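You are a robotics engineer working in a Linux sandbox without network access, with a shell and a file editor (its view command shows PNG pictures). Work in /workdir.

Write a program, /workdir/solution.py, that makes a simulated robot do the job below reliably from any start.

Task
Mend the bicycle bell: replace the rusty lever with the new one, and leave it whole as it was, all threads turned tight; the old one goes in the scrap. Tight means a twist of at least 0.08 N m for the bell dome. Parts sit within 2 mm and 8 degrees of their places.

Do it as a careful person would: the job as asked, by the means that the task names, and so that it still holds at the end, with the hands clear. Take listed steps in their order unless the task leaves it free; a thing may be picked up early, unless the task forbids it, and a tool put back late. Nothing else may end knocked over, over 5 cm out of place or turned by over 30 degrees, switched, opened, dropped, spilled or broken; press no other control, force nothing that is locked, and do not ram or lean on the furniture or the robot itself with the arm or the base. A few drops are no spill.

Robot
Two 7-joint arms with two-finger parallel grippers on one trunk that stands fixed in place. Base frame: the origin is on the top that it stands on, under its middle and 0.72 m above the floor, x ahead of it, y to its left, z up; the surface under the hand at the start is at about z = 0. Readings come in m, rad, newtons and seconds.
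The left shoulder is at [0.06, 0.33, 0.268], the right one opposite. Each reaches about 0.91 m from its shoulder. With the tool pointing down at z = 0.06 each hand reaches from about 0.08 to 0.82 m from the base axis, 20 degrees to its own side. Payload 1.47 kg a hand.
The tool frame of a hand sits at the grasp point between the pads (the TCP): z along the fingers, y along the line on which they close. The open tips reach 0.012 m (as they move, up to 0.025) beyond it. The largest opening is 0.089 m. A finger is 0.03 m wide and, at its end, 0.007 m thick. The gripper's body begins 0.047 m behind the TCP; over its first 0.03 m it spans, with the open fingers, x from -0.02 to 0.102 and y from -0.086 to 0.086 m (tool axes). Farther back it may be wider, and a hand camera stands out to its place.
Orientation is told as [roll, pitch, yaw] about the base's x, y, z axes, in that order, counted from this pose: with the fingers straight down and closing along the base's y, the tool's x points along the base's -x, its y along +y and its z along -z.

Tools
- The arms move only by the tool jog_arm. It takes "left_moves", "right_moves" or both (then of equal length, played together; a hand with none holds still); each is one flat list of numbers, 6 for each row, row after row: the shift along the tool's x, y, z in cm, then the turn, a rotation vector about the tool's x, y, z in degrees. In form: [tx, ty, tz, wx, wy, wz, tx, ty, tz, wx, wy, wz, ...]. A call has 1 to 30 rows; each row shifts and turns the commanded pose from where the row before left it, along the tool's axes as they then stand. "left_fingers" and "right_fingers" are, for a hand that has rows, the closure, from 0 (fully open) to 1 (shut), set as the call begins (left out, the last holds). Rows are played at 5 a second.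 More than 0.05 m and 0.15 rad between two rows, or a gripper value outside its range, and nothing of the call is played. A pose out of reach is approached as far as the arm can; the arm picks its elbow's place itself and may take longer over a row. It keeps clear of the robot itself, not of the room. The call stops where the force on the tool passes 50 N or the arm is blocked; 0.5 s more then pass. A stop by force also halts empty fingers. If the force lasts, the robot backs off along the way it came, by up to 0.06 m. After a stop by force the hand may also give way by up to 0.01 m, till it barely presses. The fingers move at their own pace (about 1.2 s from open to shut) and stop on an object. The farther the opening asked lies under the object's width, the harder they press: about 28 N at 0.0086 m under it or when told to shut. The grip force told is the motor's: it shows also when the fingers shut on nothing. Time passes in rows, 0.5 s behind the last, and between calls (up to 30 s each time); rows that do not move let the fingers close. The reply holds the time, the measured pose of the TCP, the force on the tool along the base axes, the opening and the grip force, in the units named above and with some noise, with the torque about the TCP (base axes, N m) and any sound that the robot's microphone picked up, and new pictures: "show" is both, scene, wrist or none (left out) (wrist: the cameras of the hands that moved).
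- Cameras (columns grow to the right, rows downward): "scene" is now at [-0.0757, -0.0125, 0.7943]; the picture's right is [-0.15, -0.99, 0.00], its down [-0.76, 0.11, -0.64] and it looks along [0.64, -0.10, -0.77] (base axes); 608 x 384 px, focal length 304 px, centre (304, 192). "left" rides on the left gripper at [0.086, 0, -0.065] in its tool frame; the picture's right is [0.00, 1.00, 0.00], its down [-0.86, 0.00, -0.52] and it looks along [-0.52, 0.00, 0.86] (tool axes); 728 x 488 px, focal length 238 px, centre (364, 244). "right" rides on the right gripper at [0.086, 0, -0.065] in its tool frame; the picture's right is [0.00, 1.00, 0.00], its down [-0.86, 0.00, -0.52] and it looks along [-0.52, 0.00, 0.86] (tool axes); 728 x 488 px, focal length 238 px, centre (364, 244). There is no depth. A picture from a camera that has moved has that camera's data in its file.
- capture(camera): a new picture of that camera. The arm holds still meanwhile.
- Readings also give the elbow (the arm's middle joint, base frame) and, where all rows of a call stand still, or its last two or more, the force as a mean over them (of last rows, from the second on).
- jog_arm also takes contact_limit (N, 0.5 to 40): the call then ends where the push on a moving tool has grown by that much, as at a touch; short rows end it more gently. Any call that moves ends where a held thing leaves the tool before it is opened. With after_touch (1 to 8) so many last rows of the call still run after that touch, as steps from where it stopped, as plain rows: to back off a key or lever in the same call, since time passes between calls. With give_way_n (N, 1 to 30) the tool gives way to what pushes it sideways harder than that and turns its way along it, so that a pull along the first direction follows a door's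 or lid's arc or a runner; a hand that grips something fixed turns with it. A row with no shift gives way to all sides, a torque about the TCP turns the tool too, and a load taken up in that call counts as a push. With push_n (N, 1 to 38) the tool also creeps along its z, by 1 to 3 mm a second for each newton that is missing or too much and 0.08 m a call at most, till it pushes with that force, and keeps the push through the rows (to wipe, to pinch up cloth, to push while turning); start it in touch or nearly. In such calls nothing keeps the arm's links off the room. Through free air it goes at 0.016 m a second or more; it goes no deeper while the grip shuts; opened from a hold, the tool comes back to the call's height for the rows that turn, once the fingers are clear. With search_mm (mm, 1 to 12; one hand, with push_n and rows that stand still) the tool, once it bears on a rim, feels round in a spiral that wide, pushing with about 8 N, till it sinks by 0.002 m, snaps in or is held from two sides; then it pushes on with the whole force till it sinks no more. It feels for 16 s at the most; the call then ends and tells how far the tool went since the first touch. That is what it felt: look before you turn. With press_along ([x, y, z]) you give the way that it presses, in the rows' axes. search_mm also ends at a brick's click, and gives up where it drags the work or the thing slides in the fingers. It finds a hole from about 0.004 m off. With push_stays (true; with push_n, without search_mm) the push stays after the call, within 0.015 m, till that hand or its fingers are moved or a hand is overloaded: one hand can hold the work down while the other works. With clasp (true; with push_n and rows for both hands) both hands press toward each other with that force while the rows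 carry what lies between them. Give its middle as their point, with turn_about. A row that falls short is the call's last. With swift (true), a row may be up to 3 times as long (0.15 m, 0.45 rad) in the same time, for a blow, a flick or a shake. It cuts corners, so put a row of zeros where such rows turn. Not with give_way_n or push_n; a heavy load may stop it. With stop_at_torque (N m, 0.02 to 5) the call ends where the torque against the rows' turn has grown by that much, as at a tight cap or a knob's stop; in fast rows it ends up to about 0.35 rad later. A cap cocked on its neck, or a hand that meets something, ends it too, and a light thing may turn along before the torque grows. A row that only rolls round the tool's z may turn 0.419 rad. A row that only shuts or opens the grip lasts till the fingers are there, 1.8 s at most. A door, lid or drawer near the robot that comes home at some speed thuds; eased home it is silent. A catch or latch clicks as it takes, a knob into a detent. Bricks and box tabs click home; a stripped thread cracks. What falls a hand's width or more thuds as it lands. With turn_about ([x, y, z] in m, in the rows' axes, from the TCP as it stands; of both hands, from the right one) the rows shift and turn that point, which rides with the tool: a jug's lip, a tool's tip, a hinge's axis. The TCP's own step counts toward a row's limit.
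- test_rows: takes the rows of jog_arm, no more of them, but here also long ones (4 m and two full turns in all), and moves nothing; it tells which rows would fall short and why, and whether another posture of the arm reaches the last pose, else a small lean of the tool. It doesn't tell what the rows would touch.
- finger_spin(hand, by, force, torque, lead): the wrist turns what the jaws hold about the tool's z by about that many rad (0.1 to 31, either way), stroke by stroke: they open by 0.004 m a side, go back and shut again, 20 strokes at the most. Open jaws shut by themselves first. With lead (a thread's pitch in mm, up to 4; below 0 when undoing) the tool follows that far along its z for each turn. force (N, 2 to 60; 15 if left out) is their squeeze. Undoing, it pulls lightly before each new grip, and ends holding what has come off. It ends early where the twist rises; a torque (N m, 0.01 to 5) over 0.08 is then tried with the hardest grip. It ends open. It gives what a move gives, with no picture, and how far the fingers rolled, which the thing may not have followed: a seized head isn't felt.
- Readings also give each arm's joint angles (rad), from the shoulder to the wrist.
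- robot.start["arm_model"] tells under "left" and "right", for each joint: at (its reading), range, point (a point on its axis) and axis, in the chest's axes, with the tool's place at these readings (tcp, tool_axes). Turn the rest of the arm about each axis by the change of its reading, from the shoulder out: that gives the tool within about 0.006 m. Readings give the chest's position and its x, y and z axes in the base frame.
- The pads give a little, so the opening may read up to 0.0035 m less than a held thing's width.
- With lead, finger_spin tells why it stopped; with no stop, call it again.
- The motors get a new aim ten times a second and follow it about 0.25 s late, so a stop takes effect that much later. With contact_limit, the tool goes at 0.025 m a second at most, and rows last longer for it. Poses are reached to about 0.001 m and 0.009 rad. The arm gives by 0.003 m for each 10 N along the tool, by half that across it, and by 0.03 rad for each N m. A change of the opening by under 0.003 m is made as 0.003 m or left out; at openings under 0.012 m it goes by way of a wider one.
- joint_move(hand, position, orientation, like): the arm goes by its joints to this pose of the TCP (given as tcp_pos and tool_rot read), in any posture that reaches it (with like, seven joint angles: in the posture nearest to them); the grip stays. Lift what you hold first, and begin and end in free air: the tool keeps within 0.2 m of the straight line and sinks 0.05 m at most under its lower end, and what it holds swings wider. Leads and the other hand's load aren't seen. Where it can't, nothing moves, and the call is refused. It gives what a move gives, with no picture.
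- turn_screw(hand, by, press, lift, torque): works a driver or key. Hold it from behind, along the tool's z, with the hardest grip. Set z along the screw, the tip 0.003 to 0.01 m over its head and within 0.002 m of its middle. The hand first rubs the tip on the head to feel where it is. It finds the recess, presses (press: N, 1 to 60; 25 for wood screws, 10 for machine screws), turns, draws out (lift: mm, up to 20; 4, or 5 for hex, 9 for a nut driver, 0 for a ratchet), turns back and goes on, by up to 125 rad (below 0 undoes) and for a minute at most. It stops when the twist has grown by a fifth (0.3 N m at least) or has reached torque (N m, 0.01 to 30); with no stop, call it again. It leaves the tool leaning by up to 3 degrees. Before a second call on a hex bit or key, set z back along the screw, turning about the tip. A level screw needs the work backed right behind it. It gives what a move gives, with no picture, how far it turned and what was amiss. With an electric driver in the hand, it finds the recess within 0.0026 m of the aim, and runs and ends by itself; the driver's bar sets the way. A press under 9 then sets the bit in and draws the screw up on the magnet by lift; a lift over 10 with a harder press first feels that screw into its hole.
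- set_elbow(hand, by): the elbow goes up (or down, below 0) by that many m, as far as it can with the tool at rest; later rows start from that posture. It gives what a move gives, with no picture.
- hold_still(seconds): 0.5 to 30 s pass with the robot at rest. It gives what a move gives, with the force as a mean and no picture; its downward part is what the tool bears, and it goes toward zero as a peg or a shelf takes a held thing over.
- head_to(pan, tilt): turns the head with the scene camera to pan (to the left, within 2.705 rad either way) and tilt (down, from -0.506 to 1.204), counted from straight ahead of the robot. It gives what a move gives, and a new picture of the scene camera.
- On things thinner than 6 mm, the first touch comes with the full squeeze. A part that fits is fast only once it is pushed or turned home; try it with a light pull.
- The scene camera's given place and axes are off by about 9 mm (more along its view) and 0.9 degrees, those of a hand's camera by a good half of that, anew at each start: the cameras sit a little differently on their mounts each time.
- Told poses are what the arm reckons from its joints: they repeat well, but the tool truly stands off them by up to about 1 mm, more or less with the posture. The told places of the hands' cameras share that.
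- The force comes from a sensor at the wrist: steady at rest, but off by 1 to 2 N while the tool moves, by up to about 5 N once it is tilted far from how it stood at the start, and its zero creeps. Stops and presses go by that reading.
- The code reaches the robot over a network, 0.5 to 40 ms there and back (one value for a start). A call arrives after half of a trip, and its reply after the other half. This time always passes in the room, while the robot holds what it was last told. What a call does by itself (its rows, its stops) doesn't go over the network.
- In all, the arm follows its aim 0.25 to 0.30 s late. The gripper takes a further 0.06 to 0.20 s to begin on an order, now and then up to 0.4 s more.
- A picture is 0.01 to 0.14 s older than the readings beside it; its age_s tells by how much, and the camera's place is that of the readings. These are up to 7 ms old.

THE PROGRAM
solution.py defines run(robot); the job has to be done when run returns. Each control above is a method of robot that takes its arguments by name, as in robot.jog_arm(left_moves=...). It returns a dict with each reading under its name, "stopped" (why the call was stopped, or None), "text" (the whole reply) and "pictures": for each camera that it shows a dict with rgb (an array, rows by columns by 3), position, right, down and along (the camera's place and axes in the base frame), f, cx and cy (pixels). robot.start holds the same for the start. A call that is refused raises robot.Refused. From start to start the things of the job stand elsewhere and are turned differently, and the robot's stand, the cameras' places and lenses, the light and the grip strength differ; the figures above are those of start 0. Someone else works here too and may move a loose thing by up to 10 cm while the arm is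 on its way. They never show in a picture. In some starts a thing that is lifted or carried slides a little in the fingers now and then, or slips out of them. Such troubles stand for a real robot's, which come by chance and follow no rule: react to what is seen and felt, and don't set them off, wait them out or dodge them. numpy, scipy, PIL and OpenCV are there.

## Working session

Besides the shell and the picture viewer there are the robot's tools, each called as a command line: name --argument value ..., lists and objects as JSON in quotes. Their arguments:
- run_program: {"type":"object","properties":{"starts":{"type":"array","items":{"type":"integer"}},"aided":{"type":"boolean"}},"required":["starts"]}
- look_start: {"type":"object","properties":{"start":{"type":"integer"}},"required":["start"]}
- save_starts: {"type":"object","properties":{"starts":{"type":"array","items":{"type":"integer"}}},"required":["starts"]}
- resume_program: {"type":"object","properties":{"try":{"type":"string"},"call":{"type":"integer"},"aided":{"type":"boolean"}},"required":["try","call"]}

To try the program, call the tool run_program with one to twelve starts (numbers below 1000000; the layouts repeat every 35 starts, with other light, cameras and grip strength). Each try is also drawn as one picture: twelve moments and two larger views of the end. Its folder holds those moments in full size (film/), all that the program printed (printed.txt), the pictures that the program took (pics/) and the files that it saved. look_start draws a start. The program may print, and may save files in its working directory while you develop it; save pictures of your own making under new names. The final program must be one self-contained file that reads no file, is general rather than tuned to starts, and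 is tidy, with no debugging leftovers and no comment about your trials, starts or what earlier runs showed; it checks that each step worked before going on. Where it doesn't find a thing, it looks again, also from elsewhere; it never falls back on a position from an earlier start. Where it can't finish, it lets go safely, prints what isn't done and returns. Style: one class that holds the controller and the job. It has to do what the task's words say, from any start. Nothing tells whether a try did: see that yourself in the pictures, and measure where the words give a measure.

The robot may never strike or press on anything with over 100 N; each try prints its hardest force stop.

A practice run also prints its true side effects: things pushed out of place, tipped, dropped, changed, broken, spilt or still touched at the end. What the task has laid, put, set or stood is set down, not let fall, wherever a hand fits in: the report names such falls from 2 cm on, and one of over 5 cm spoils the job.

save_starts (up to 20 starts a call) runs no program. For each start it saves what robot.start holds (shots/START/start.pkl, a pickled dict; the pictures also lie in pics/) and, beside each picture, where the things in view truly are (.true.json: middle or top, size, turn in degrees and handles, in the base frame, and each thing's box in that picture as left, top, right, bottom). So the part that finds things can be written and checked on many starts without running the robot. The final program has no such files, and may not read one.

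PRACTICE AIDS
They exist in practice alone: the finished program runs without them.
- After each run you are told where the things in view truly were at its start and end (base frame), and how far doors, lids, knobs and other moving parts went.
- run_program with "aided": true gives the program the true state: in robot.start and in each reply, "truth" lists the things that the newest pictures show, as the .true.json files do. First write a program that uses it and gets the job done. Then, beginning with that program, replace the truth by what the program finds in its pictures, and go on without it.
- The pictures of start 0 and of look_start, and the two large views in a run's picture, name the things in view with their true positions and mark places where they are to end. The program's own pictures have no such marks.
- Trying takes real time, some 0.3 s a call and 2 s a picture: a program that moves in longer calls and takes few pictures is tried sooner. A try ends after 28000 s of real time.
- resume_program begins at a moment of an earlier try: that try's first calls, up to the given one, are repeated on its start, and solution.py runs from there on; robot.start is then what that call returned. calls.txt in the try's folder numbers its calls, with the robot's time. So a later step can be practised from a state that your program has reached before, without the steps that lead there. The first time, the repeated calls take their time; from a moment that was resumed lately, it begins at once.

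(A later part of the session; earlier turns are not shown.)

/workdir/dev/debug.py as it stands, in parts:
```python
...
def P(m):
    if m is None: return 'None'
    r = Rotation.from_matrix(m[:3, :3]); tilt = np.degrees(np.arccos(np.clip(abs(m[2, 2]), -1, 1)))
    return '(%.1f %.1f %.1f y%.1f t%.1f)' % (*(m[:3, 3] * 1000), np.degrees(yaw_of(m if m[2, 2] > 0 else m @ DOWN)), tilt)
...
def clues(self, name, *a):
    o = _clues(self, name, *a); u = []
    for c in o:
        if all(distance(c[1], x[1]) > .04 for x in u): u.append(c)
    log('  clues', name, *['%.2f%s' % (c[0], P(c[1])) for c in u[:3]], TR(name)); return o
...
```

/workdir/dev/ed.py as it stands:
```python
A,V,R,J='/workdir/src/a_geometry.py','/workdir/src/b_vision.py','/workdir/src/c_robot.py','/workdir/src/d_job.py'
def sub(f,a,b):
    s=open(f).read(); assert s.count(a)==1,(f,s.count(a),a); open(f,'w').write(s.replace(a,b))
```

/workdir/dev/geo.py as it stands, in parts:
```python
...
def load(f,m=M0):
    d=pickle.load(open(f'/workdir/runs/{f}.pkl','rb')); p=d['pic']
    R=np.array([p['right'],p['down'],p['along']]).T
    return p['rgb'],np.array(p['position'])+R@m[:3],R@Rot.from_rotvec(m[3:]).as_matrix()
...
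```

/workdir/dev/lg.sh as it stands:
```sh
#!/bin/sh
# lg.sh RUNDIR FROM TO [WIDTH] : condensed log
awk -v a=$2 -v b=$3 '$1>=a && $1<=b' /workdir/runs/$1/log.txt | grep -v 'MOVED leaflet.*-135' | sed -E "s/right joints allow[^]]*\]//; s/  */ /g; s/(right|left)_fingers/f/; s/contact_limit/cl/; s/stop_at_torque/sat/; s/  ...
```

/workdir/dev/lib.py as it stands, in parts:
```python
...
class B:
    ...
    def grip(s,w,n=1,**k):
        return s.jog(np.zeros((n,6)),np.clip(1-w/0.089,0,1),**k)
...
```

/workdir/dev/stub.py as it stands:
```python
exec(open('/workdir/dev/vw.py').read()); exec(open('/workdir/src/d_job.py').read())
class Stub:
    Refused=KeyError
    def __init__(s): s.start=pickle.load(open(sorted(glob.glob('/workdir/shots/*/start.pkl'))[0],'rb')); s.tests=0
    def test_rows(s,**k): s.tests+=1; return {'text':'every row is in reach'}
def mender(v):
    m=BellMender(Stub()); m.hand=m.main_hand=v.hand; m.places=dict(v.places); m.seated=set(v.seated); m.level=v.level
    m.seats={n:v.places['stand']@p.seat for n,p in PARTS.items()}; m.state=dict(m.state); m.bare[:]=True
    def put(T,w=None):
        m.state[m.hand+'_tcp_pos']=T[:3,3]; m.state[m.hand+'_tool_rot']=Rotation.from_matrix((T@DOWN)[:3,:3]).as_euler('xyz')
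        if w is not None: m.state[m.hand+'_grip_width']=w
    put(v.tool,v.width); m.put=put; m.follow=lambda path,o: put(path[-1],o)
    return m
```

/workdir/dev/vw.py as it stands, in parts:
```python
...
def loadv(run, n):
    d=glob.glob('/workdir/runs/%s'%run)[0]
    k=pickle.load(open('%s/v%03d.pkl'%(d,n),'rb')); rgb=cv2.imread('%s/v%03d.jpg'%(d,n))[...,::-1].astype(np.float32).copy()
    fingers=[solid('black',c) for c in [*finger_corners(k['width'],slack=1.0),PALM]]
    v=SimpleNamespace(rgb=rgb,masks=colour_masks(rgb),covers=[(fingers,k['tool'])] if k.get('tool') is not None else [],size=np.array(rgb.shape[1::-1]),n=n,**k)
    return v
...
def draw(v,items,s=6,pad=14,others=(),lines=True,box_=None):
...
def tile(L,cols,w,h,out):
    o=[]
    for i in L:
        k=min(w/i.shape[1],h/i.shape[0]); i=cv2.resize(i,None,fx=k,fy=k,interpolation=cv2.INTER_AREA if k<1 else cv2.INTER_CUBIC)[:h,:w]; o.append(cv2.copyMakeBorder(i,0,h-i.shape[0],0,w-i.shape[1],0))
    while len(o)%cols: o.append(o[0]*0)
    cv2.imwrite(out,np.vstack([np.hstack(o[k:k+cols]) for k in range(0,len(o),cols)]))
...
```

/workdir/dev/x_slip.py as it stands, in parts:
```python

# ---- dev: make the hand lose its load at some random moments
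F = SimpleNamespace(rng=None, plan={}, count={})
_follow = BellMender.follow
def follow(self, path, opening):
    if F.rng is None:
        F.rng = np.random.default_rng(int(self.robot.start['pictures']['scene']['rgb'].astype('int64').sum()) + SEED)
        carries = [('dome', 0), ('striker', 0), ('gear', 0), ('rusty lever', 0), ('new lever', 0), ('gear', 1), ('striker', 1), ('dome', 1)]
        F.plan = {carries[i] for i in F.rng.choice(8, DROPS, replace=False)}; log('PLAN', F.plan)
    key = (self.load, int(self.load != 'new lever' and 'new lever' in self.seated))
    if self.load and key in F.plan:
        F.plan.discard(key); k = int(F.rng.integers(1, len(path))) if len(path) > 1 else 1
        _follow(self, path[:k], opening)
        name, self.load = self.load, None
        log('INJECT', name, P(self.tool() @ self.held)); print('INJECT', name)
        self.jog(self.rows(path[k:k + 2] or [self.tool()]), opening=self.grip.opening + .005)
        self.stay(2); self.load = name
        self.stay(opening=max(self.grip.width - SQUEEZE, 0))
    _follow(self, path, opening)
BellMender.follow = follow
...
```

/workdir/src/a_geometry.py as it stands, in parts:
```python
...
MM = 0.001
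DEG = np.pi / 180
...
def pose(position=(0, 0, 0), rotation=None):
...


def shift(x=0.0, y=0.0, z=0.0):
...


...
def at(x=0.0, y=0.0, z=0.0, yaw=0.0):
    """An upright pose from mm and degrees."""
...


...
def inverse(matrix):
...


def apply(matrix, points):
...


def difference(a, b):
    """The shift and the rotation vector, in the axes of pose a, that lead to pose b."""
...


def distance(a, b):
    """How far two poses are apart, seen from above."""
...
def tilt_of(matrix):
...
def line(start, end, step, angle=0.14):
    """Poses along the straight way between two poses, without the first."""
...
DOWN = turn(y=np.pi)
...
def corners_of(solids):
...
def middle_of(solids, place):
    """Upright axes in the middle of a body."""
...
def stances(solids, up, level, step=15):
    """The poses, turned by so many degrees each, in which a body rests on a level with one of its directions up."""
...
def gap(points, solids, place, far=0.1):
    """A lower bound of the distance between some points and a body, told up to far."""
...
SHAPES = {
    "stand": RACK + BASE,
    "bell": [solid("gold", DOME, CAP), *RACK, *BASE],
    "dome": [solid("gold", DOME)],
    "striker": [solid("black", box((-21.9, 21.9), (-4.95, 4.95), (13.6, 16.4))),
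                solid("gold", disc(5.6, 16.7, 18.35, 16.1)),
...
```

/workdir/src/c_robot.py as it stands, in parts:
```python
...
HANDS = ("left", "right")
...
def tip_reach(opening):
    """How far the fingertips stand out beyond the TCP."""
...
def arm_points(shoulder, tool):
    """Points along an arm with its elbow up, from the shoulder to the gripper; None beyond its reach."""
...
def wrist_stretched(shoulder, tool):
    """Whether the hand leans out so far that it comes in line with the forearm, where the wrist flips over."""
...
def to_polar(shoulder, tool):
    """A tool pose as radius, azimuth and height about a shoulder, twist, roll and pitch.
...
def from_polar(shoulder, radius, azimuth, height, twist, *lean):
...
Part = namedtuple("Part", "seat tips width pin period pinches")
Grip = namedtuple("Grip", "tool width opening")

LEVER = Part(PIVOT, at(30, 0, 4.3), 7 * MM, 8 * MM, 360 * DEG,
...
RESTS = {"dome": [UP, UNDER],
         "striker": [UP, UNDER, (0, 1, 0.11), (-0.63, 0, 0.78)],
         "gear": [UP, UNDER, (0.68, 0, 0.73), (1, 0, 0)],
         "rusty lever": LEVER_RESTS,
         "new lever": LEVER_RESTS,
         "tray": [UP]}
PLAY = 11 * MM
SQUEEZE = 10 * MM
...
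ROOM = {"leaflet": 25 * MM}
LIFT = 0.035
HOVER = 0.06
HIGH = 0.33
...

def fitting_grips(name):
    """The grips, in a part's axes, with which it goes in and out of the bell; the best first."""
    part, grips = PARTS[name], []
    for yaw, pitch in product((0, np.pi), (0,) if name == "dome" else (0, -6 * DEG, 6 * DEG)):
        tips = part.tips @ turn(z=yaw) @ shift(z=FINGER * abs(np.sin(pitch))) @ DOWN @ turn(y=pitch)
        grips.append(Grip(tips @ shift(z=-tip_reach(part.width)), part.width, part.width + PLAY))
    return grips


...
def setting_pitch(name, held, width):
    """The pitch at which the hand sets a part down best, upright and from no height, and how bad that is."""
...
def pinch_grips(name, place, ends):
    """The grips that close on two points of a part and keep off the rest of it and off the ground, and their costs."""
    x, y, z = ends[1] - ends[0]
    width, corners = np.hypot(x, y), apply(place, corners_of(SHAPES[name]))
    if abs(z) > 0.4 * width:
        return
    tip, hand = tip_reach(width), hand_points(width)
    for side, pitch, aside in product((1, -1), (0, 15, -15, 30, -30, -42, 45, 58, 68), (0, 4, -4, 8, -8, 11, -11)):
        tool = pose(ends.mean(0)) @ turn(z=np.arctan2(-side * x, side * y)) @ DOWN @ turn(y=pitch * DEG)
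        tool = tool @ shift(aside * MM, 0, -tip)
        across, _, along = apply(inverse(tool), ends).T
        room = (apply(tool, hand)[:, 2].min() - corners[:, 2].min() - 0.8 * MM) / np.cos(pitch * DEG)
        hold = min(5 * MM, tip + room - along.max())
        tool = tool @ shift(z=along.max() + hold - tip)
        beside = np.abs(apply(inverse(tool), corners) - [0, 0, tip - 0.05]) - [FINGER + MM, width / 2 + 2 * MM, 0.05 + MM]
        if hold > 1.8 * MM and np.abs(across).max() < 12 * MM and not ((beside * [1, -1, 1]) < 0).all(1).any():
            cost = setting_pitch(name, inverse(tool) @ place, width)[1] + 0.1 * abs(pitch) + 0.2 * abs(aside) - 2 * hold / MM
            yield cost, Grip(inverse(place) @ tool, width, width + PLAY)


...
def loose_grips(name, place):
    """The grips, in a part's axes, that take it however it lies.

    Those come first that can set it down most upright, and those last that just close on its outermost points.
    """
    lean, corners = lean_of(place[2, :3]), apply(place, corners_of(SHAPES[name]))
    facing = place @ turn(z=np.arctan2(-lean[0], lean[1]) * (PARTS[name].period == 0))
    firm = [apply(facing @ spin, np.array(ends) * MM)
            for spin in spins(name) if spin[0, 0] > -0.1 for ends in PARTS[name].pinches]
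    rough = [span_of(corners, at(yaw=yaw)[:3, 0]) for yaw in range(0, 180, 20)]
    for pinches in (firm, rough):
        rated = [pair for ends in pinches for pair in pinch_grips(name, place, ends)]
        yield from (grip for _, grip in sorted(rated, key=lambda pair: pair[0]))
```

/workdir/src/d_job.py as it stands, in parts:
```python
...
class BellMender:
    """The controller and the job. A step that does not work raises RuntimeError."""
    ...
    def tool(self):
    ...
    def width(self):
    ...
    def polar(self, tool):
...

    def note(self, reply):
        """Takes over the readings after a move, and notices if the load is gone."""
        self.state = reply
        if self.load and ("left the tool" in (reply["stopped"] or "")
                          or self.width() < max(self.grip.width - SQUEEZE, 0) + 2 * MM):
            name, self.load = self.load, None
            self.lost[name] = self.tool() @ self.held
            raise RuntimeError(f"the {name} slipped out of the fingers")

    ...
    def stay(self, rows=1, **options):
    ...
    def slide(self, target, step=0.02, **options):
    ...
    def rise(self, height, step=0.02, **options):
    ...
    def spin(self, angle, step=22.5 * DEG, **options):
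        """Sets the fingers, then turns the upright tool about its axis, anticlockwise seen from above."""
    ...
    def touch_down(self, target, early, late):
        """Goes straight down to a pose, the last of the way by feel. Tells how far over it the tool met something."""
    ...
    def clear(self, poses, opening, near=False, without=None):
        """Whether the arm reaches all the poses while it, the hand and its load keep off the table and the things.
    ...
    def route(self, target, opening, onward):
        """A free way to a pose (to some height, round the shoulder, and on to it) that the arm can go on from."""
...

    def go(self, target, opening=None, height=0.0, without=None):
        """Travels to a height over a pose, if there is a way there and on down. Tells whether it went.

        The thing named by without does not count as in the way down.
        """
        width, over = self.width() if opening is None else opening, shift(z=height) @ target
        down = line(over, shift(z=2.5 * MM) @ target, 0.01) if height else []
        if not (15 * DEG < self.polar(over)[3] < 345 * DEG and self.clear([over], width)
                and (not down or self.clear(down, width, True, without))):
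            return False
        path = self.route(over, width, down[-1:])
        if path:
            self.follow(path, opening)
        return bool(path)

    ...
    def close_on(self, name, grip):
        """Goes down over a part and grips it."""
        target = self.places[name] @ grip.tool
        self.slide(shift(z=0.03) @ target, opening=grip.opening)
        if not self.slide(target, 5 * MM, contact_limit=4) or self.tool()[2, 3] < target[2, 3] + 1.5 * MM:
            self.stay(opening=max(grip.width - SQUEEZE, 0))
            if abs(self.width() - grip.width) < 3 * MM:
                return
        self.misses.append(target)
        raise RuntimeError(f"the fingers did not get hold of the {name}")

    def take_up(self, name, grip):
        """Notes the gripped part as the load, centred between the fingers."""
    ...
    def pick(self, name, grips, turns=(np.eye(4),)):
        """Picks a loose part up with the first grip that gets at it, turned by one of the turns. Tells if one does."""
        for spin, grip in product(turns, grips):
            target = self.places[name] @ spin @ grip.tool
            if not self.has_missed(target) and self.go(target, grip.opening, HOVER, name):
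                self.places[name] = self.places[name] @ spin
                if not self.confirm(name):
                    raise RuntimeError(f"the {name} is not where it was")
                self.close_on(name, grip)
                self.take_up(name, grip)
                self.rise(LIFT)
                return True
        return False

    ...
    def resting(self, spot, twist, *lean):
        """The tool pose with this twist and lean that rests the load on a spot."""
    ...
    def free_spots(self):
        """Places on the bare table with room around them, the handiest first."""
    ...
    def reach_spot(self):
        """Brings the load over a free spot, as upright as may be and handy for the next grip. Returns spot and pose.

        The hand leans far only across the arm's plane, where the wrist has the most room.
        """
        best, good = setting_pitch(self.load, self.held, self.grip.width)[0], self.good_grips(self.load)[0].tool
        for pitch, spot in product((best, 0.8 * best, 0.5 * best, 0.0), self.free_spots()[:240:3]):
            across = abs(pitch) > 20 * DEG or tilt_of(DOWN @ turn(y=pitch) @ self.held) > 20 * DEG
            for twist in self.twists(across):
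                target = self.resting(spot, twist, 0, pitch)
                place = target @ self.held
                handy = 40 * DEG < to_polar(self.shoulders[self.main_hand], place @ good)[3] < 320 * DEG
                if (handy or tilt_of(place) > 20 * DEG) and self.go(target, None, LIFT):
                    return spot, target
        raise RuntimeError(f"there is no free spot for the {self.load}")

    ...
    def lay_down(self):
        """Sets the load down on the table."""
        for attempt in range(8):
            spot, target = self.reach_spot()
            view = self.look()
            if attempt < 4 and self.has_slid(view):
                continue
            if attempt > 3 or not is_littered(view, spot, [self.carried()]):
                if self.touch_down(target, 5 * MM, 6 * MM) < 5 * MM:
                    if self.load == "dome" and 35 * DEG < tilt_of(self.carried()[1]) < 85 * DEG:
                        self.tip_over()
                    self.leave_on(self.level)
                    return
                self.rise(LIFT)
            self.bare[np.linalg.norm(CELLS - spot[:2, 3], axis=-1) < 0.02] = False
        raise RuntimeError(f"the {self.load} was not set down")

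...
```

```bash
cd /workdir; sh dev/lg.sh 033_start10 203 228 190 | grep -v "fit \|->" | cut -c1-175| head -42; echo ...; sh dev/lg.sh 033_start10 424 433 200 | grep -v "\->"; echo ...; sh dev/lg.sh 033_start10 536 553 200 | grep -v "\->\|fit"
```

```text
 203 297.2 . r 3 (633.8 -158.5 96.3 y168.0 t0.3) F [0.5 -0.2 0.1] Tz 0.0 w22.1 
 203 297.2 CONFIRM striker
 204 297.2 look v28
 204 297.2 SET_ASIDE gear
 204 297.2 TAKE gear
 204 297.2 REACH_SEAT gear
 206 299.4 . r 7 {f: 0.66} (569.5 -74.1 155.8 y168.4 t0.1) F [0.1 0. 0.] Tz 0.0 w30.7 
 206 299.4 CONFIRM gear
 207 299.4 look v29
 207 299.4 CLOSE_ON gear
 208 300.5 . r 2 {f: 0.66} (569.0 -74.3 125.5 y168.4 t0.2) F [0.2 -0.3 0.1] Tz 0.0 w30.7 
 209 302.5 . r 7 {cl: 4} (569.5 -74.0 95.3 y168.4 t0.2) F [0.3 -0.6 -0.2] Tz 0.0 w30.7 
 210 303.9 . r 1 {f: 0.89} (569.5 -74.0 95.5 y168.4 t0.2) F [0.3 -0.8 0.4] Tz 0.0 w19.2 
 211 306.1 . r 8 {cl: 10} (569.6 -74.4 130.5 y168.4 t0.2) F [0.1 -0.3 0.2] Tz 0.0 w19.2 TRUE [0.565, -0.074, 0.107] y4.0 t0
 211 306.1 LAY_DOWN
 211 306.1 REACH_SPOT
 213 308.9 . r 11 (442.0 -143.3 64.4 y123.1 t0.2) F [0.1 0.1 -0.1] Tz 0.0 w19.2 TRUE [0.44, -0.14, 0.041] y-41.0 t0
 214 308.9 look v30
 214 308.9 HAS_SLID
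 215 310.8 . r 6 {cl: 4} (442.3 -143.5 34.7 y123.1 t0.2) F [0. 0.2 -0.1] Tz 0.0 w19.2 TRUE [0.44, -0.14, 0.011] y-41.0 t0
 216 313.1 . r 12 {cl: 2} (442.6 -143.5 29.2 y123.6 t0.3) F [0.3 0.1 0.8] Tz 0.0 w19.2 STOP 9  TRUE [0.44, -0.14, 0.006] y-40.0 t0
 216 313.1 LET_GO
 217 314.3 . r 1 {f: 0.66} (442.6 -143.5 29.2 y123.6 t0.3) F [0.3 -0.1 0.4] Tz 0.0 w30.4 
 218 315.3 . r 2 (442.5 -143.7 39.6 y123.6 t0.3) F [0.3 -0.3 0.1] Tz -0.01 w30.4 
 219 316.5 . r 3 (442.0 -143.9 89.6 y123.6 t0.3) F [0.2 -0.5 -0.2] Tz 0.0 w30.4 
 219 316.5 CONFIRM gear
 220 316.5 look v31
 220 316.5 SCRAP rusty lever
 220 316.5 TAKE rusty lever
 220 316.5 REACH_SEAT rusty lever
 222 319.7 . r 12 {f: 0.8} (484.6 -129.7 154.8 y-176.6 t0.1) F [0.2 0.1 0.1] Tz 0.0 w18.2 
 223 322.5 . r 11 {f: 0.8} (530.2 -115.3 156.3 y-110.4 t0.2) F [0.3 -0.4 0.] Tz -0.01 w18.2 
 223 322.5 CONFIRM rusty lever
 224 322.5 look v32
 224 322.5 CLOSE_ON rusty lever
 225 323.6 . r 2 {f: 0.8} (531.0 -114.7 125.6 y-108.8 t0.2) F [0.6 -0.2 0.8] Tz 0.0 w18.2 
 226 325.6 . r 7 {cl: 4} (530.5 -116.2 95.4 y-109.4 t0.2) F [0.5 0. -0.1] Tz 0.0 w18.2 
 227 327.0 . r 1 {f: 1.0} (530.5 -116.3 95.3 y-109.4 t0.2) F [0.5 0. -0.2] Tz 0.0 w7.0 
 228 329.2 . r 8 {cl: 10} (531.0 -115.9 130.5 y-109.4 t0.3) F [-0.1 -0.4 -0.4] Tz -0.01 w6.7 TRUE [0.545, -0.097, 0.108] y1.0 t1
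 228 329.2 REACH_TRAY
...
 424 601.2 . r 1 {f: 0.66} (568.0 -74.7 93.5 y168.5 t1.0) F [-0.2 0.2 0.] Tz 0.01 w30.4 
 425 602.2 . r 2 (567.8 -74.6 103.6 y168.5 t1.0) F [0.1 0.1 0.1] Tz 0.0 w30.4 
 426 603.4 . r 3 (567.9 -74.9 154.4 y168.5 t1.0) F [0.7 0.2 0.1] Tz 0.01 w30.4 
 426 603.4 CONFIRM gear
 427 603.4 look v77
 427 603.4 fit gear v77 share 0.70 (565.0 -73.2 66.8 y168.3 t0.0) moved [0.2 0.0 1.0 0.0 0.0 0.0] TRUE [0.565, -0.074, 0.072] y6.0 t0
 427 603.4 fit gear v77 share 0.73 (565.0 -73.3 66.9 y168.3 t0.0) moved [0.2 0.1 1.1 0.0 0.0 0.0] TRUE [0.565, -0.074, 0.072] y6.0 t0
 427 603.4 INSTALL striker
 427 603.4 TAKE striker
 427 603.4 PICK striker
 429 605.9 . r 7 {f: 0.76} (635.5 -157.7 96.2 y168.2 t0.2) F [0.6 0.2 0.3] Tz 0.0 w21.1 
 429 605.9 CONFIRM striker
 430 605.9 look v78
 430 605.9 fit striker v78 share 0.99 (640.2 -159.3 -0.2 y-12.0 t0.0) moved [-0.2 0.1 0.0 0.0 0.0 -0.0] TRUE [0.64, -0.159, 0.009] y-12.0 t0
 430 605.9 fit striker v78 share 0.99 (640.2 -159.3 -0.2 y-12.0 t0.0) moved [-0.2 0.1 0.0 0.0 0.0 -0.0] TRUE [0.64, -0.159, 0.009] y-12.0 t0
 430 605.9 CLOSE_ON striker
 431 607.1 . r 2 {f: 0.76} (633.6 -158.0 66.5 y167.7 t0.2) F [0.3 0.1 0.2] Tz 0.0 w21.1 
 432 608.9 . r 6 {cl: 4} (634.3 -157.9 36.5 y168.2 t0.1) F [0.1 -0.1 0.2] Tz 0.0 w21.1 
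 433 610.3 . r 1 {f: 0.99} (634.3 -157.9 36.5 y168.2 t0.1) F [0.1 -0.1 0.1] Tz 0.0 w0.0 
 433 610.3 RAISE close_on the fingers did not get hold of the striker
 433 610.3 RAISE pick the fingers did not get hold of the striker
 433 610.3 RAISE take the fingers did not get hold of the striker
 433 610.3 RAISE install the fingers did not get hold of the striker
 433 610.3 RECOVER striker
...
 536 749.0 look v99
 536 749.0 recognise [96, 97, 98, 99] 0.81 (594.1 -171.4 4.7 y156.6 t83.7)
 536 749.0 is at (594.1 -171.4 4.7 y156.6 t83.7) tilt 84 mid (600.2 -159.7 6.0 y0.0 t0.0) False TRUE [0.598, -0.163, 0.005] y-23.0 t84
 536 749.0 INSTALL striker
 536 749.0 TAKE striker
 536 749.0 FETCH striker
 536 749.0 PICK striker
 538 757.1 . r 15 {f: 0.38} (601.0 -156.2 86.3 y158.1 t0.4) F [0.4 0. 0.4] Tz 0.0 w54.7 
 539 760.5 . r 14 {f: 0.38} (601.7 -154.4 84.9 y-113.6 t0.3) F [0.3 0.3 0.1] Tz 0.0 w54.7 
 539 760.5 CONFIRM striker
 540 760.5 look v100
 540 760.5 CLOSE_ON striker
 541 761.6 . r 2 {f: 0.38} (601.5 -154.4 55.1 y-113.7 t0.2) F [-0.2 -0.2 0.5] Tz 0.0 w54.7 
 542 763.4 . r 6 {cl: 4} (601.9 -154.0 25.2 y-113.7 t0.1) F [-0.1 -0.1 0.] Tz 0.01 w54.7 
 543 764.8 . r 1 {f: 0.62} (602.0 -154.0 25.6 y-113.7 t0.1) F [0. 0.1 0.5] Tz 0.0 w44.2 
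 544 765.8 . r 2 (601.5 -154.0 60.0 y-113.7 t0.1) F [0.1 0.3 -0.1] Tz 0.0 w44.2 TRUE [0.598, -0.163, 0.039] y-24.0 t84
 544 765.8 LAY_DOWN
 544 765.8 REACH_SPOT
 546 770.6 . r 9 (624.7 -163.1 64.5 y-92.3 t30.7) F [0.1 -0.1 0.] Tz 0.05 w44.2 TRUE [0.625, -0.161, 0.042] y-2.0 t54
 547 771.7 . r set_e 0 {by: 0.3} (624.8 -163.9 64.6 y-92.2 t30.4) F [0.1 0.2 0.2] Tz 0.05 w44.2 TRUE [0.625, -0.162, 0.042] y-2.0 t54
 548 773.9 . r 8 (644.5 -173.4 63.7 y-73.4 t57.9) F [0.3 -0.1 0.2] Tz 0.13 w44.2 TRUE [0.641, -0.162, 0.044] y17.0 t27
 549 773.9 look v101
 549 773.9 HAS_SLID
 550 775.9 . r 6 {cl: 4} (643.7 -174.2 33.9 y-73.6 t57.3) F [0.1 -0.2 0.3] Tz 0.1 w44.2 TRUE [0.64, -0.163, 0.014] y16.0 t27
 551 778.0 . r 12 {cl: 2} (644.0 -174.2 29.6 y-73.6 t57.4) F [0.3 -0.3 0.9] Tz 0.1 w44.2 STOP 8  TRUE [0.64, -0.162, 0.01] y16.0 t27
 551 778.0 LET_GO
 552 779.2 . r 1 {f: 0.38} (644.0 -174.3 29.5 y-73.5 t57.9) F [0.1 -0.1 0.2] Tz 0.11 w54.7 
 553 780.2 . r 2 (643.9 -173.9 39.1 y-73.5 t57.8) F [0. -0.2 0.2] Tz 0.09 w54.7 
```

```bash
cd /workdir; sh dev/lg.sh 033_start6 250 260 200 | grep -v "\->"; ls runs/033_start3/m01[5-6]*
```

```text
 250 353.1 look v37
 250 353.1 fit rusty lever v37 share 0.92 (674.3 459.7 3.6 y-39.7 t0.0) moved [-0.2 0.3 0.0 0.0 0.0 0.3] TRUE [0.686, 0.46, 0.011] y70.0 t0
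 250 353.1 fit rusty lever v37 share 0.92 (674.3 459.8 3.6 y-39.7 t0.0) moved [-0.2 0.3 0.0 0.0 0.0 0.3] TRUE [0.686, 0.46, 0.011] y70.0 t0
 250 353.1 INSTALL new lever
 250 353.1 TAKE new lever
 250 353.1 PICK new lever
 250 353.1 FETCH new lever
 250 353.1 PICK new lever
 252 357.9 . l 14 {f: 0.53} (695.4 373.4 204.5 y-104.6 t3.1) F [-0.1 -0.1 0.3] Tz 0.0 w42.0 
 253 361.3 . l 14 {f: 0.53} (681.3 285.1 204.9 y164.9 t7.8) F [0.3 0.9 0.5] Tz 0.03 w42.0 
 254 364.6 . l 14 {f: 0.53} (653.6 201.3 203.3 y74.9 t12.2) F [0.3 0.1 0.6] Tz 0.01 w42.0 
 255 368.0 . l 14 {f: 0.53} (628.3 144.1 89.5 y9.8 t14.7) F [-0.1 -0.5 0.4] Tz 0.02 w42.0 
 255 368.0 CONFIRM new lever
 256 368.0 look v38
 256 368.0 fit new lever v38 share 0.89 (632.1 157.3 -0.4 y-127.6 t0.0) moved [0.2 -1.4 0.0 0.0 0.0 0.3] TRUE [0.632, 0.147, 0.007] y-18.0 t0
 256 368.0 fit new lever v38 share 0.89 (632.1 157.3 -0.4 y-127.6 t0.0) moved [0.2 -1.4 0.0 0.0 0.0 0.3] TRUE [0.632, 0.147, 0.007] y-18.0 t0
 256 368.0 CLOSE_ON new lever
 257 369.1 . l 2 {f: 0.53} (626.2 145.6 58.2 y10.2 t15.1) F [-0.2 -1.1 0.] Tz 0.05 w42.0 
 258 370.9 . l 6 {cl: 4} (627.4 146.3 28.8 y10.4 t14.8) F [-0.2 -0.5 0.] Tz 0.02 w42.0 
 259 372.3 . l 1 {f: 0.77} (627.1 146.2 28.7 y10.4 t14.7) F [-0.1 -0.6 0.1] Tz 0.02 w20.9 
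 259 372.3 RAISE close_on the fingers did not get hold of the new lever
 259 372.3 RAISE pick the fingers did not get hold of the new lever
 259 372.3 RAISE fetch the fingers did not get hold of the new lever
 259 372.3 RAISE take the fingers did not get hold of the new lever
 259 372.3 RAISE install the fingers did not get hold of the new lever
 259 372.3 RECOVER new lever
 260 373.2 . l 1 {f: 0.64} (627.1 146.2 28.6 y10.4 t14.7) F [-0.1 -0.6 0.1] Tz 0.02 w32.1 
runs/033_start3/m0153.pkl
runs/033_start3/m0158.pkl
runs/033_start3/m0165.pkl
runs/033_start3/m0169.pkl
```

```bash
cd /workdir; cat >> dev/stub.py <<'E'
def revived(run,call):
    d=pickle.load(open('/workdir/runs/%s/m%04d.pkl'%(run,call),'rb'))
    m=BellMender.__new__(BellMender); m.__dict__.update(d); m.robot=Stub(); m.grip=d['grip'] and Grip(*d['grip'],*[0]*(len(Grip._fields)-len(d['grip'])))
    def put(T,w=None):
        m.state[m.hand+'_tcp_pos']=T[:3,3]; m.state[m.hand+'_tool_rot']=Rotation.from_matrix((T@DOWN)[:3,:3]).as_euler('xyz')
        if w is not None: m.state[m.hand+'_grip_width']=w
    m.put=put; m.follow=lambda path,o: put(path[-1],o)
    return m
E
cat > dev/t1.py <<'E'
exec(open('/workdir/dev/stub.py').read())
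m=revived('033_start10',549)
print(setting_pitch(m.load,m.held,m.grip.width)[0]/DEG)
for spot in m.free_spots()[:30:3]:
    for tw in (90,270):
        t=m.resting(spot,tw*DEG,0,72*DEG); over=shift(z=LIFT)@t; down=line(over,shift(z=2.5*MM)@t,.01)
        print(P(spot),tw,P(t),m.polar(t)[3]/DEG,m.clear([over],m.width()),m.clear(down,m.width(),True),m.route(over,m.width(),[]) is not None, np.round(arm_points(m.shoulders['right'],t)[:,2].min(),3))
E
python3 dev/t1.py
```

```text
72.0
(640.0 -160.0 -0.2 y0.0 t0.0) 90 (635.1 -143.5 28.7 y106.4 t72.0) 88.3681752189959 False False False 0.067
(640.0 -160.0 -0.2 y0.0 t0.0) 270 (644.9 -176.5 28.7 y-73.6 t72.0) 271.63170691163236 True True True 0.067
(420.0 -20.0 -0.2 y0.0 t0.0) 90 (408.7 -7.0 28.7 y130.7 t72.0) 87.92491474134309 True True False 0.067
(420.0 -20.0 -0.2 y0.0 t0.0) 270 (431.3 -33.0 28.7 y-49.3 t72.0) 272.0748946929098 False False False 0.067
(640.0 -180.0 -0.2 y0.0 t0.0) 90 (635.7 -163.3 28.7 y104.5 t72.0) 88.35368289716507 False False False 0.067
(640.0 -180.0 -0.2 y0.0 t0.0) 270 (644.3 -196.7 28.7 y-75.5 t72.0) 271.6461971312139 True True True 0.067
(400.0 -80.0 -0.2 y0.0 t0.0) 90 (389.8 -66.1 28.7 y126.3 t72.0) 87.66446857887126 True True False 0.067
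(400.0 -80.0 -0.2 y0.0 t0.0) 270 (410.2 -93.9 28.7 y-53.7 t72.0) 272.3352900481079 True False True 0.067
(400.0 -40.0 -0.2 y0.0 t0.0) 90 (388.8 -26.9 28.7 y130.5 t72.0) 87.79419370795777 True True False 0.067
(400.0 -40.0 -0.2 y0.0 t0.0) 270 (411.2 -53.1 28.7 y-49.5 t72.0) 272.20559097395767 False False False 0.067
(660.0 -180.0 -0.2 y0.0 t0.0) 90 (655.8 -163.3 28.7 y104.1 t72.0) 88.40522368654891 False False False 0.067
(660.0 -180.0 -0.2 y0.0 t0.0) 270 (664.2 -196.7 28.7 y-75.9 t72.0) 271.59466373391444 True True True 0.067
(400.0 -20.0 -0.2 y0.0 t0.0) 90 (388.4 -7.3 28.7 y132.4 t72.0) 87.85752616878675 True True False 0.067
(400.0 -20.0 -0.2 y0.0 t0.0) 270 (411.6 -32.7 28.7 y-47.6 t72.0) 272.1422706936789 False False False 0.067
(400.0 -140.0 -0.2 y0.0 t0.0) 90 (391.6 -125.0 28.7 y119.2 t72.0) 87.4696958565517 True True False 0.067
(400.0 -140.0 -0.2 y0.0 t0.0) 270 (408.4 -155.0 28.7 y-60.8 t72.0) 272.530020862596 True True True 0.067
(380.0 -80.0 -0.2 y0.0 t0.0) 90 (369.4 -66.4 28.7 y128.0 t72.0) 87.57299856517868 True True False 0.067
(380.0 -80.0 -0.2 y0.0 t0.0) 270 (390.6 -93.6 28.7 y-52.0 t72.0) 272.42674079762355 True False True 0.067
(440.0 -200.0 -0.2 y0.0 t0.0) 90 (434.4 -183.7 28.7 y108.9 t72.0) 87.54576838732154 False False False 0.067
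(440.0 -200.0 -0.2 y0.0 t0.0) 270 (445.6 -216.3 28.7 y-71.1 t72.0) 272.4539650980574 False False False 0.067
```

```bash
cd /workdir; python3 - <<'E'
exec(open('/workdir/dev/ed.py').read())
sub(J,'''                place = target @ self.held
                handy = 40 * DEG < to_polar(self.shoulders[self.main_hand], place @ good)[3] < 320 * DEG
                if (handy or tilt_of(place) > 20 * DEG) and self.go(target, None, LIFT):
''','''                handy = 40 * DEG < to_polar(self.shoulders[self.main_hand], target @ self.held @ good)[3] < 320 * DEG
                if (handy or across) and self.go(target, None, LIFT):
''')
E
nproc; cat > dev/t_plan.py <<'E'
exec(open('/workdir/dev/stub.py').read())
from multiprocessing import Pool
run,call=sys.argv[1],int(sys.argv[2]); NN=int(sys.argv[3])
def one(k):
    rng=np.random.default_rng(k); m=revived(run,call); m.load=None
    name=['gear','striker','new lever','dome'][k%4]
    for n in list(m.places):
        if n not in ('stand','leaflet','tray'): m.places.pop(n)
    S=m.places['stand']; m.put(from_polar(m.shoulders[m.hand],*m.polar(S)[:2],.2,np.pi),.05)
    while True:
        i=rng.integers(len(RESTS[name])); x,y=rng.uniform(-110,180),rng.uniform(-70,70)
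        lev=5.8*MM if abs(x)<62 and abs(y)<30 else 0
        p=stances(SHAPES[name],RESTS[name][i],m.level+lev,1)[rng.integers(360)]
        p=pose((S@at(x,y))[:3,3]*[1,1,0]-middle_of(SHAPES[name],p)[:3,3]*[1,1,0])@p
        g=gap(apply(p,corners_of(SHAPES[name]))+[0,0,.0005],SHAPES['stand'],S)
        if 0<g<(.012 if not lev else 1): break
    m.places[name]=p
    for j,gr in enumerate(loose_grips(name,p)):
        if m.go(p@gr.tool,gr.opening,HOVER,name): return name,i,round(x),round(y),j
    return name,i,round(x),round(y),None
with Pool(4) as pool: R=pool.map(one,range(NN))
for n in ['gear','striker','new lever','dome']:
    r=[x for x in R if x[0]==n]; print(n,'fail %d/%d'%(sum(x[4] is None for x in r),len(r)),[x[1:4] for x in r if x[4] is None])
E
time python3 dev/t_plan.py 033_start3 158 120 | sed 's/np.int64//g'
```

```text
2
gear fail 18/30 [((2), 102, 6), ((1), -35, -12), ((3), 24, -53), ((1), 8, 10), ((2), -12, 14), ((2), -35, -13), ((3), 150, -4), ((1), -6, 12), ((3), 140, 7), ((2), 12, 10), ((0), 21, 1), ((0), -29, -26), ((1), -25, 17), ((2), -21, -20), ((3), 103, 7), ((1), 4, -25), ((1), 10, 20), ((3), 37, 14)]
striker fail 14/30 [((3), -20, -11), ((2), 124, 2), ((1), -27, 14), ((0), -36, 15), ((1), 10, -17), ((0), 119, 16), ((0), 84, 15), ((0), 40, -18), ((0), 110, 15), ((2), 27, -5), ((0), -41, -43), ((0), 15, 3), ((1), 22, -1), ((3), 4, -45)]
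new lever fail 5/30 [((0), -5, 28), ((3), 98, -31), ((0), 14, -57), ((0), -2, 10), ((3), -62, -26)]
dome fail 3/30 [((0), -3, 21), ((0), 22, -28), ((0), -1, -23)]
real	0m46.443s
user	1m29.625s
sys	0m0.200s
```

```bash
cd /workdir; grep -n "self.go(\|SQUEEZE\|Grip(" src/*.py dev/x_slip.py | cut -c1-190
```

```text
src/c_robot.py:163:SQUEEZE = 10 * MM
src/c_robot.py:180:        grips.append(Grip(tips @ shift(z=-tip_reach(part.width)), part.width, part.width + PLAY))
src/c_robot.py:236:            yield cost, Grip(inverse(place) @ tool, width, width + PLAY)
src/d_job.py:58:                          or self.width() < max(self.grip.width - SQUEEZE, 0) + 2 * MM):
src/d_job.py:201:            if self.go(target, WIDEST) or (height < HIGH and self.go(shift(z=0.06) @ target, WIDEST)):
src/d_job.py:261:            if self.go(shift(z=0.02) @ target, 0.0):
src/d_job.py:448:            self.stay(opening=max(grip.width - SQUEEZE, 0))
src/d_job.py:465:            if not self.has_missed(target) and self.go(target, grip.opening, HOVER, name):
src/d_job.py:478:            if self.go(shift(z=HOVER) @ self.places[name] @ grip.tool, grip.opening):
src/d_job.py:572:                if (handy or across) and self.go(target, None, LIFT):
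src/d_job.py:613:        stopped = self.spin(angle, step, opening=grip.width - SQUEEZE, **options)
src/d_job.py:668:            if self.go(target, None, HOVER):
src/d_job.py:711:        if not self.go(shift(z=LIFT) @ self.seats[name] @ inverse(self.held)):
dev/x_slip.py:18:        self.stay(opening=max(self.grip.width - SQUEEZE, 0))
```

```bash
cd /workdir; python3 - <<'E'
exec(open('/workdir/dev/ed.py').read())
sub(J,'''    def go(self, target, opening=None, height=0.0, without=None):
        """Travels to a height over a pose, if there is a way there and on down. Tells whether it went.

        The thing named by without does not count as in the way down.
        """
        width, over = self.width() if opening is None else opening, shift(z=height) @ target
        down = line(over, shift(z=2.5 * MM) @ target, 0.01) if height else []
        if not (15 * DEG < self.polar(over)[3] < 345 * DEG and self.clear([over], width)
                and (not down or self.clear(down, width, True, without))):
            return False
        path = self.route(over, width, down[-1:])
''','''    def go(self, target, opening=None, goal=None, without=None):
        """Travels to a pose, if there is a way there and from there straight on to the goal. Tells whether it went.

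        The thing named by without does not count as in the way to the goal.
        """
        width = self.width() if opening is None else opening
        onward = [] if goal is None else line(target, shift(z=2.5 * MM) @ goal, 0.01)
        if not (15 * DEG < self.polar(target)[3] < 345 * DEG and self.clear([target], width)
                and (not onward or self.clear(onward, width, True, without))):
            return False
        path = self.route(target, width, onward[-1:])
''')
sub(J,"self.go(target, grip.opening, HOVER, name):","self.go(target @ BACK, grip.opening, target, name):")
sub(J,"""                self.take_up(name, grip)
                self.rise(LIFT)
""","""                self.take_up(name, grip)
                self.slide(self.tool() @ BACK)
""")
sub(J,"self.go(target, None, LIFT):","self.go(shift(z=LIFT) @ target, goal=target):")
sub(J,"self.go(target, None, HOVER):","self.go(shift(z=HOVER) @ target, goal=target):")
sub(J,'''        """Goes down over a part and grips it."""
        target = self.places[name] @ grip.tool
        self.slide(shift(z=0.03) @ target, opening=grip.opening)
        if not self.slide(target, 5 * MM, contact_limit=4) or self.tool()[2, 3] < target[2, 3] + 1.5 * MM:
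            self.stay(opening=max(grip.width - SQUEEZE, 0))
            if abs(self.width() - grip.width) < 3 * MM:
                return
''','''        """Moves in over a part and grips it."""
        target = self.places[name] @ grip.tool
        self.slide(target @ shift(z=-0.03), opening=grip.opening)
        if not self.slide(target, 5 * MM, contact_limit=4) or difference(self.tool(), target)[2] < 1.5 * MM:
            self.stay(opening=grip.shut)
            if self.holds(grip):
                return
''')
sub(J,'''        if self.load and ("left the tool" in (reply["stopped"] or "")
                          or self.width() < max(self.grip.width - SQUEEZE, 0) + 2 * MM):
''','''        if self.load and ("left the tool" in (reply["stopped"] or "") or self.width() < self.grip.shut + 2 * MM):
''')
sub(J,'''        stopped = self.spin(angle, step, opening=grip.width - SQUEEZE, **options)
        if abs(self.width() - grip.width) > 3 * MM:
''','''        stopped = self.spin(angle, step, opening=grip.shut, **options)
        if not self.holds(grip):
''')
sub(J,'''    def note(self, reply):''','''    def holds(self, grip):
        return grip.least < self.width() < grip.width + 3 * MM

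    def note(self, reply):''')
sub(J,"if self.touch_down(target, 5 * MM, 6 * MM) < 5 * MM:","if self.touch_down(target, 5 * MM, 6 * MM) < 5 * MM or attempt > 3:")
sub(R,'''Grip = namedtuple("Grip", "tool width opening")
''','''
# tool: the tool's pose in the part; width: the opening expected on the part; least: the least that counts as a hold;
# opening, shut: the openings that are asked for to come at the part and to hold it.
Grip = namedtuple("Grip", "tool width least opening shut")
''')
sub(R,'''SQUEEZE = 10 * MM
''','')
sub(R,'''LIFT = 0.035
''','''BACK = shift(z=-0.045)
LIFT = 0.035
''')
sub(R,'''def fitting_grips(name):''','''def grip_of(tool, width, firm=True):
    least = width - 3 * MM if firm else 3 * MM
    return Grip(tool, width, least, width + PLAY, max(least - 7 * MM, 0))


def fitting_grips(name):''')
sub(R,"Grip(tips @ shift(z=-tip_reach(part.width)), part.width, part.width + PLAY)","grip_of(tips @ shift(z=-tip_reach(part.width)), part.width)")
sub(R,"yield cost, Grip(inverse(place) @ tool, width, width + PLAY)","yield cost, inverse(place) @ tool, width")
sub(R,'''        rated = [pair for ends in pinches for pair in pinch_grips(name, place, ends)]
        yield from (grip for _, grip in sorted(rated, key=lambda pair: pair[0]))''','''        rated = sorted((grip for ends in pinches for grip in pinch_grips(name, place, ends)), key=lambda grip: grip[0])
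        yield from (grip_of(tool, width, pinches is firm) for _, tool, width in rated)''')
sub(R,'''"""The grips that close on two points of a part and keep off the rest of it and off the ground, and their costs."""''','''"""Cost, tool pose and width of each grip on two points of a part that keeps off the rest of it and the ground."""''')
sub('/workdir/dev/x_slip.py',"max(self.grip.width - SQUEEZE, 0)","self.grip.shut")
sub('/workdir/dev/t_plan.py',"m.go(p@gr.tool,gr.opening,HOVER,name)","m.go(p@gr.tool@BACK,gr.opening,p@gr.tool,name)")
sub('/workdir/dev/t_plan.py',"if 0<g<(.012 if not lev else 1): break","if 0<g<(.012 if not lev else 1) and abs(y)>18: break")
sub('/workdir/dev/stub.py',"m.grip=d['grip'] and Grip(*d['grip'],*[0]*(len(Grip._fields)-len(d['grip'])))","m.grip=d['grip'] and grip_of(*d['grip'][:2])")
E
time python3 dev/t_plan.py 033_start3 158 160 | sed 's/np.int64//g'
```

```text
gear fail 19/40 [((0), 84, 21), ((0), 8, -39), ((3), 24, -53), ((2), -18, -26), ((3), -8, -42), ((0), 42, -41), ((3), 5, -40), ((0), 4, -44), ((0), -29, -26), ((2), -21, -20), ((1), 4, -25), ((1), 10, 20), ((2), -34, -26), ((2), -18, -45), ((0), 10, -39), ((3), -14, -48), ((1), -48, -45), ((3), -19, -23), ((1), 9, -45)]
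striker fail 5/40 [((3), 119, -28), ((1), -18, 29), ((0), 2, -40), ((2), -37, -49), ((3), 23, -42)]
new lever fail 4/40 [((3), 98, -31), ((3), 10, -55), ((0), 14, -57), ((3), -62, -26)]
dome fail 4/40 [((0), -3, 21), ((0), 22, -28), ((0), -1, -23), ((0), 117, 19)]
real	0m31.162s
user	0m58.981s
sys	0m0.181s
```

```bash
cd /workdir; python3 - <<'E'
exec(open('/workdir/dev/ed.py').read())
sub('/workdir/dev/t_plan.py',"""    for j,gr in enumerate(loose_grips(name,p)):
        if m.go(p@gr.tool@BACK,gr.opening,p@gr.tool,name): return name,i,round(x),round(y),j
""","""    for h in (m.hand,HANDS[m.hand=='left']):
      m.hand=h; r,a=m.polar(S)[:2]; m.put(from_polar(m.shoulders[h],np.clip(r,.25,.52),a,.33,np.pi),.05)
      for j,gr in enumerate(loose_grips(name,p)):
        if m.go(p@gr.tool@BACK,gr.opening,p@gr.tool,name): return name,i,round(x),round(y),j
""")
E
ls runs/033_start10/m01[12]* runs/033_start6/m01[12]*; (python3 dev/t_plan.py 033_start3 158 160;  python3 dev/t_plan.py 033_start10 $(ls runs/033_start10/m01[12]* | head -1 | sed 's/.*m0//; s/.pkl//') 160 )| sed 's/np.int64//g'
```

```text
runs/033_start10/m0110.pkl
runs/033_start10/m0114.pkl
runs/033_start10/m0118.pkl
runs/033_start10/m0121.pkl
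runs/033_start10/m0125.pkl
runs/033_start10/m0129.pkl
runs/033_start6/m0113.pkl
runs/033_start6/m0117.pkl
runs/033_start6/m0120.pkl
runs/033_start6/m0124.pkl
runs/033_start6/m0128.pkl
gear fail 7/40 [((0), 84, 21), ((0), -29, -26), ((2), -21, -20), ((1), 4, -25), ((1), 10, 20), ((2), -34, -26), ((3), -19, -23)]
striker fail 2/40 [((3), 119, -28), ((1), -18, 29)]
new lever fail 1/40 [((3), 98, -31)]
dome fail 4/40 [((0), -3, 21), ((0), 22, -28), ((0), -1, -23), ((0), 117, 19)]
gear fail 7/40 [((0), 84, 21), ((2), -18, -26), ((2), -21, -20), ((1), 4, -25), ((1), 10, 20), ((2), -34, -26), ((3), -19, -23)]
striker fail 5/40 [((1), -18, 29), ((1), 136, -21), ((2), 80, -37), ((0), -33, -24), ((2), 39, -19)]
new lever fail 4/40 [((0), 171, 26), ((1), -10, -18), ((3), 28, 30), ((0), -36, -21)]
dome fail 4/40 [((0), -3, 21), ((0), 22, -28), ((0), -1, -23), ((0), 117, 19)]
```

```bash
cd /workdir; grep -h "place leaflet" runs/033*/log.txt | cut -c1-120; cat > dev/t1.py <<'E'
exec(open('/workdir/dev/stub.py').read())
V=[loadv('033_start10',n) for n in (33,34,35,36)]; m=mender(V[0]); m.table_edges=np.array([[0,0,-1.]])
c=m.clues('rusty lever',V,RESTS['rusty lever'],30); u=[]
for x in c:
    if all(distance(x[1],y[1])>.03 for y in u): u.append(x)
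print(*['%.2f%s v%d'%(x[0],P(x[1]),x[2].n) for x in u[:5]])
tile([draw(x[2],[(SHAPES['leaflet'],x[2].places['leaflet']),(SHAPES['rusty lever'],x[1])],s=1,box_=(0,0,728,488)) for x in u[:3]],3,600,402,'/workdir/view/a.png')
E
python3 dev/t1.py
```

```text
  40   61.4   place leaflet (635.8 241.2 0.3 y-6.7 t0.0) TRUE [0.638, 0.235, 0.133] y-7.0 t0
  44   59.5   place leaflet (576.3 -298.8 -0.4 y-81.7 t0.0) TRUE [0.573, -0.303, 0.133] y-82.0 t0
  41   64.4   place leaflet (367.3 449.6 0.1 y55.7 t0.0) TRUE [0.368, 0.444, 0.133] y55.0 t0
  40   60.1   place leaflet (642.9 258.0 -0.1 y7.8 t0.0) TRUE [0.644, 0.253, 0.133] y8.0 t0
0.60(509.0 167.1 22.0 y-70.1 t90.0) v33 0.56(415.6 222.6 22.0 y-70.1 t90.0) v33 0.55(790.8 -49.2 4.8 y30.0 t90.0) v35 0.40(451.8 156.2 22.0 y-40.1 t90.0) v34
```

View /workdir/view/a.png

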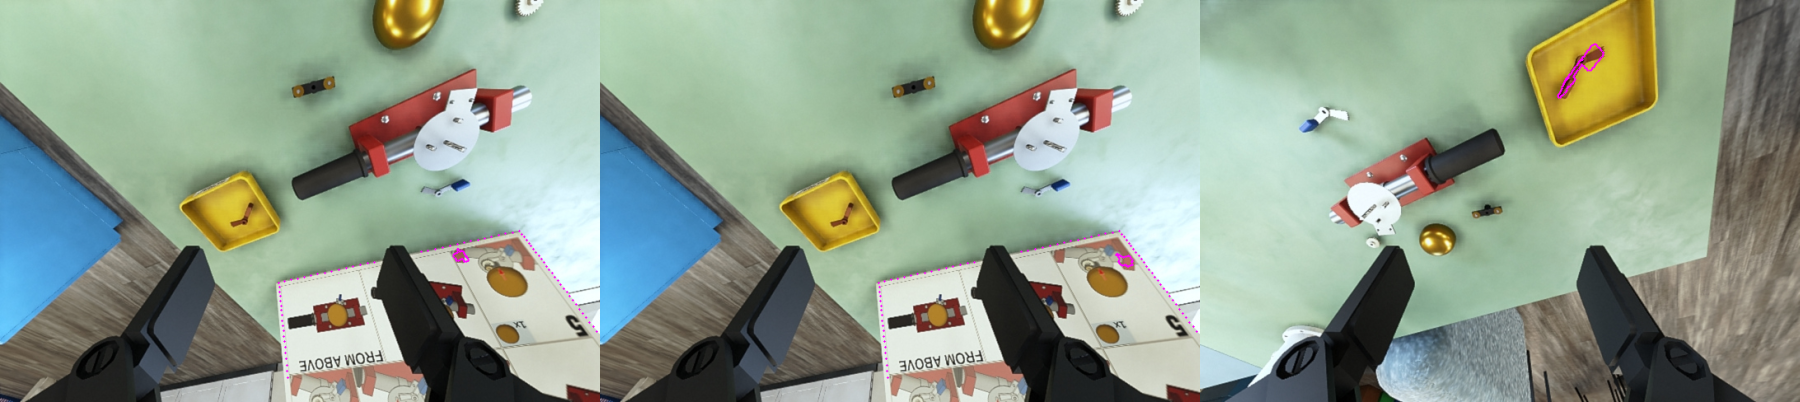

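```bash
cd /workdir; sh dev/lg.sh 033_start10 389 396 200 | grep -v "\->\|fit" | head -20; cat > dev/t1.py <<'E'
exec(open('/workdir/dev/stub.py').read())
from collections import Counter
m=revived('033_start10',389); name='rusty lever'; p=m.places[name]=at(806,-39,3.8,-140)
C=Counter()
for g in loose_grips(name,p):
    t=p@g.tool; o=t@BACK; sh=m.shoulders['right']
    why='reach' if arm_points(sh,t) is None or arm_points(sh,o) is None else 'str' if wrist_stretched(sh,t) else 'twist' if not 15*DEG<m.polar(o)[3]<345*DEG else 'over' if not m.clear([o],g.opening) else 'near' if not m.clear(line(o,shift(z=.0025)@t,.01),g.opening,True,name) else 'route' if m.route(o,g.opening,[]) is None else 'ok'
    C[why]+=1
    if why not in ('reach','str') and C[why]<4: print(why,P(t),round(m.polar(o)[3]/DEG),g.width)
print(C)
E
python3 dev/t1.py
```

```text
 389 540.1 look v69
 389 540.1 recognise [66, 67, 68, 69] 0.97 (806.5 -39.5 3.8 y-140.2 t0.0)
 389 540.1 is at (806.5 -39.5 3.8 y-140.2 t0.0) tilt 0 mid (803.3 -49.5 10.8 y0.0 t0.0) False TRUE [0.803, -0.051, 0.011] y-30.0 t0
 389 540.1 SCRAP rusty lever
 389 540.1 PICK rusty lever
 389 540.1 INSTALL new lever
 389 540.1 TAKE new lever
 389 540.1 PICK new lever
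 391 552.8 . r 14 {f: 0.8} (636.5 7.7 89.7 y-98.7 t11.5) F [-0.1 0.3 0.2] Tz -0.02 w18.2 
 392 556.2 . r 14 {f: 0.8} (501.2 33.0 89.1 y-172.8 t0.2) F [-0.3 0.3 0.1] Tz 0.0 w18.2 
 392 556.2 CONFIRM new lever
 393 556.2 look v70
 393 556.2 CLOSE_ON new lever
 394 557.3 . r 2 {f: 0.8} (500.1 32.6 60.1 y-172.7 t0.3) F [0.2 0.1 0.3] Tz 0.01 w18.2 
 395 559.3 . r 7 {cl: 4} (500.9 31.5 29.1 y-172.2 t0.2) F [0.4 0.2 -0.1] Tz 0.01 w18.2 
 396 560.7 . r 1 {f: 1.0} (500.8 31.5 29.2 y-172.2 t0.2) F [0.4 0.2 0.] Tz 0.01 w7.0 
near (784.0 -57.5 34.1 y40.0 t30.0) 20 0.006999999999999975
route (784.0 -57.5 34.1 y-140.0 t30.0) 200 0.006999999999999975
near (780.2 -60.6 33.5 y40.0 t42.0) 20 0.006999999999999975
near (781.3 -59.7 34.1 y40.0 t30.0) 20 0.006999999999999975
route (791.8 -49.3 34.1 y-170.0 t30.0) 169 0.025285671025129255
twist (791.8 -49.3 34.1 y10.0 t30.0) 349 0.025285671025129255
twist (786.5 -50.2 33.5 y10.0 t42.0) 348 0.025285671025129255
route (801.1 -53.8 33.9 y50.0 t30.0) 30 0.03039476076031236
Counter({'reach': 263, 'near': 9, 'route': 4, 'str': 4, 'twist': 2})
```

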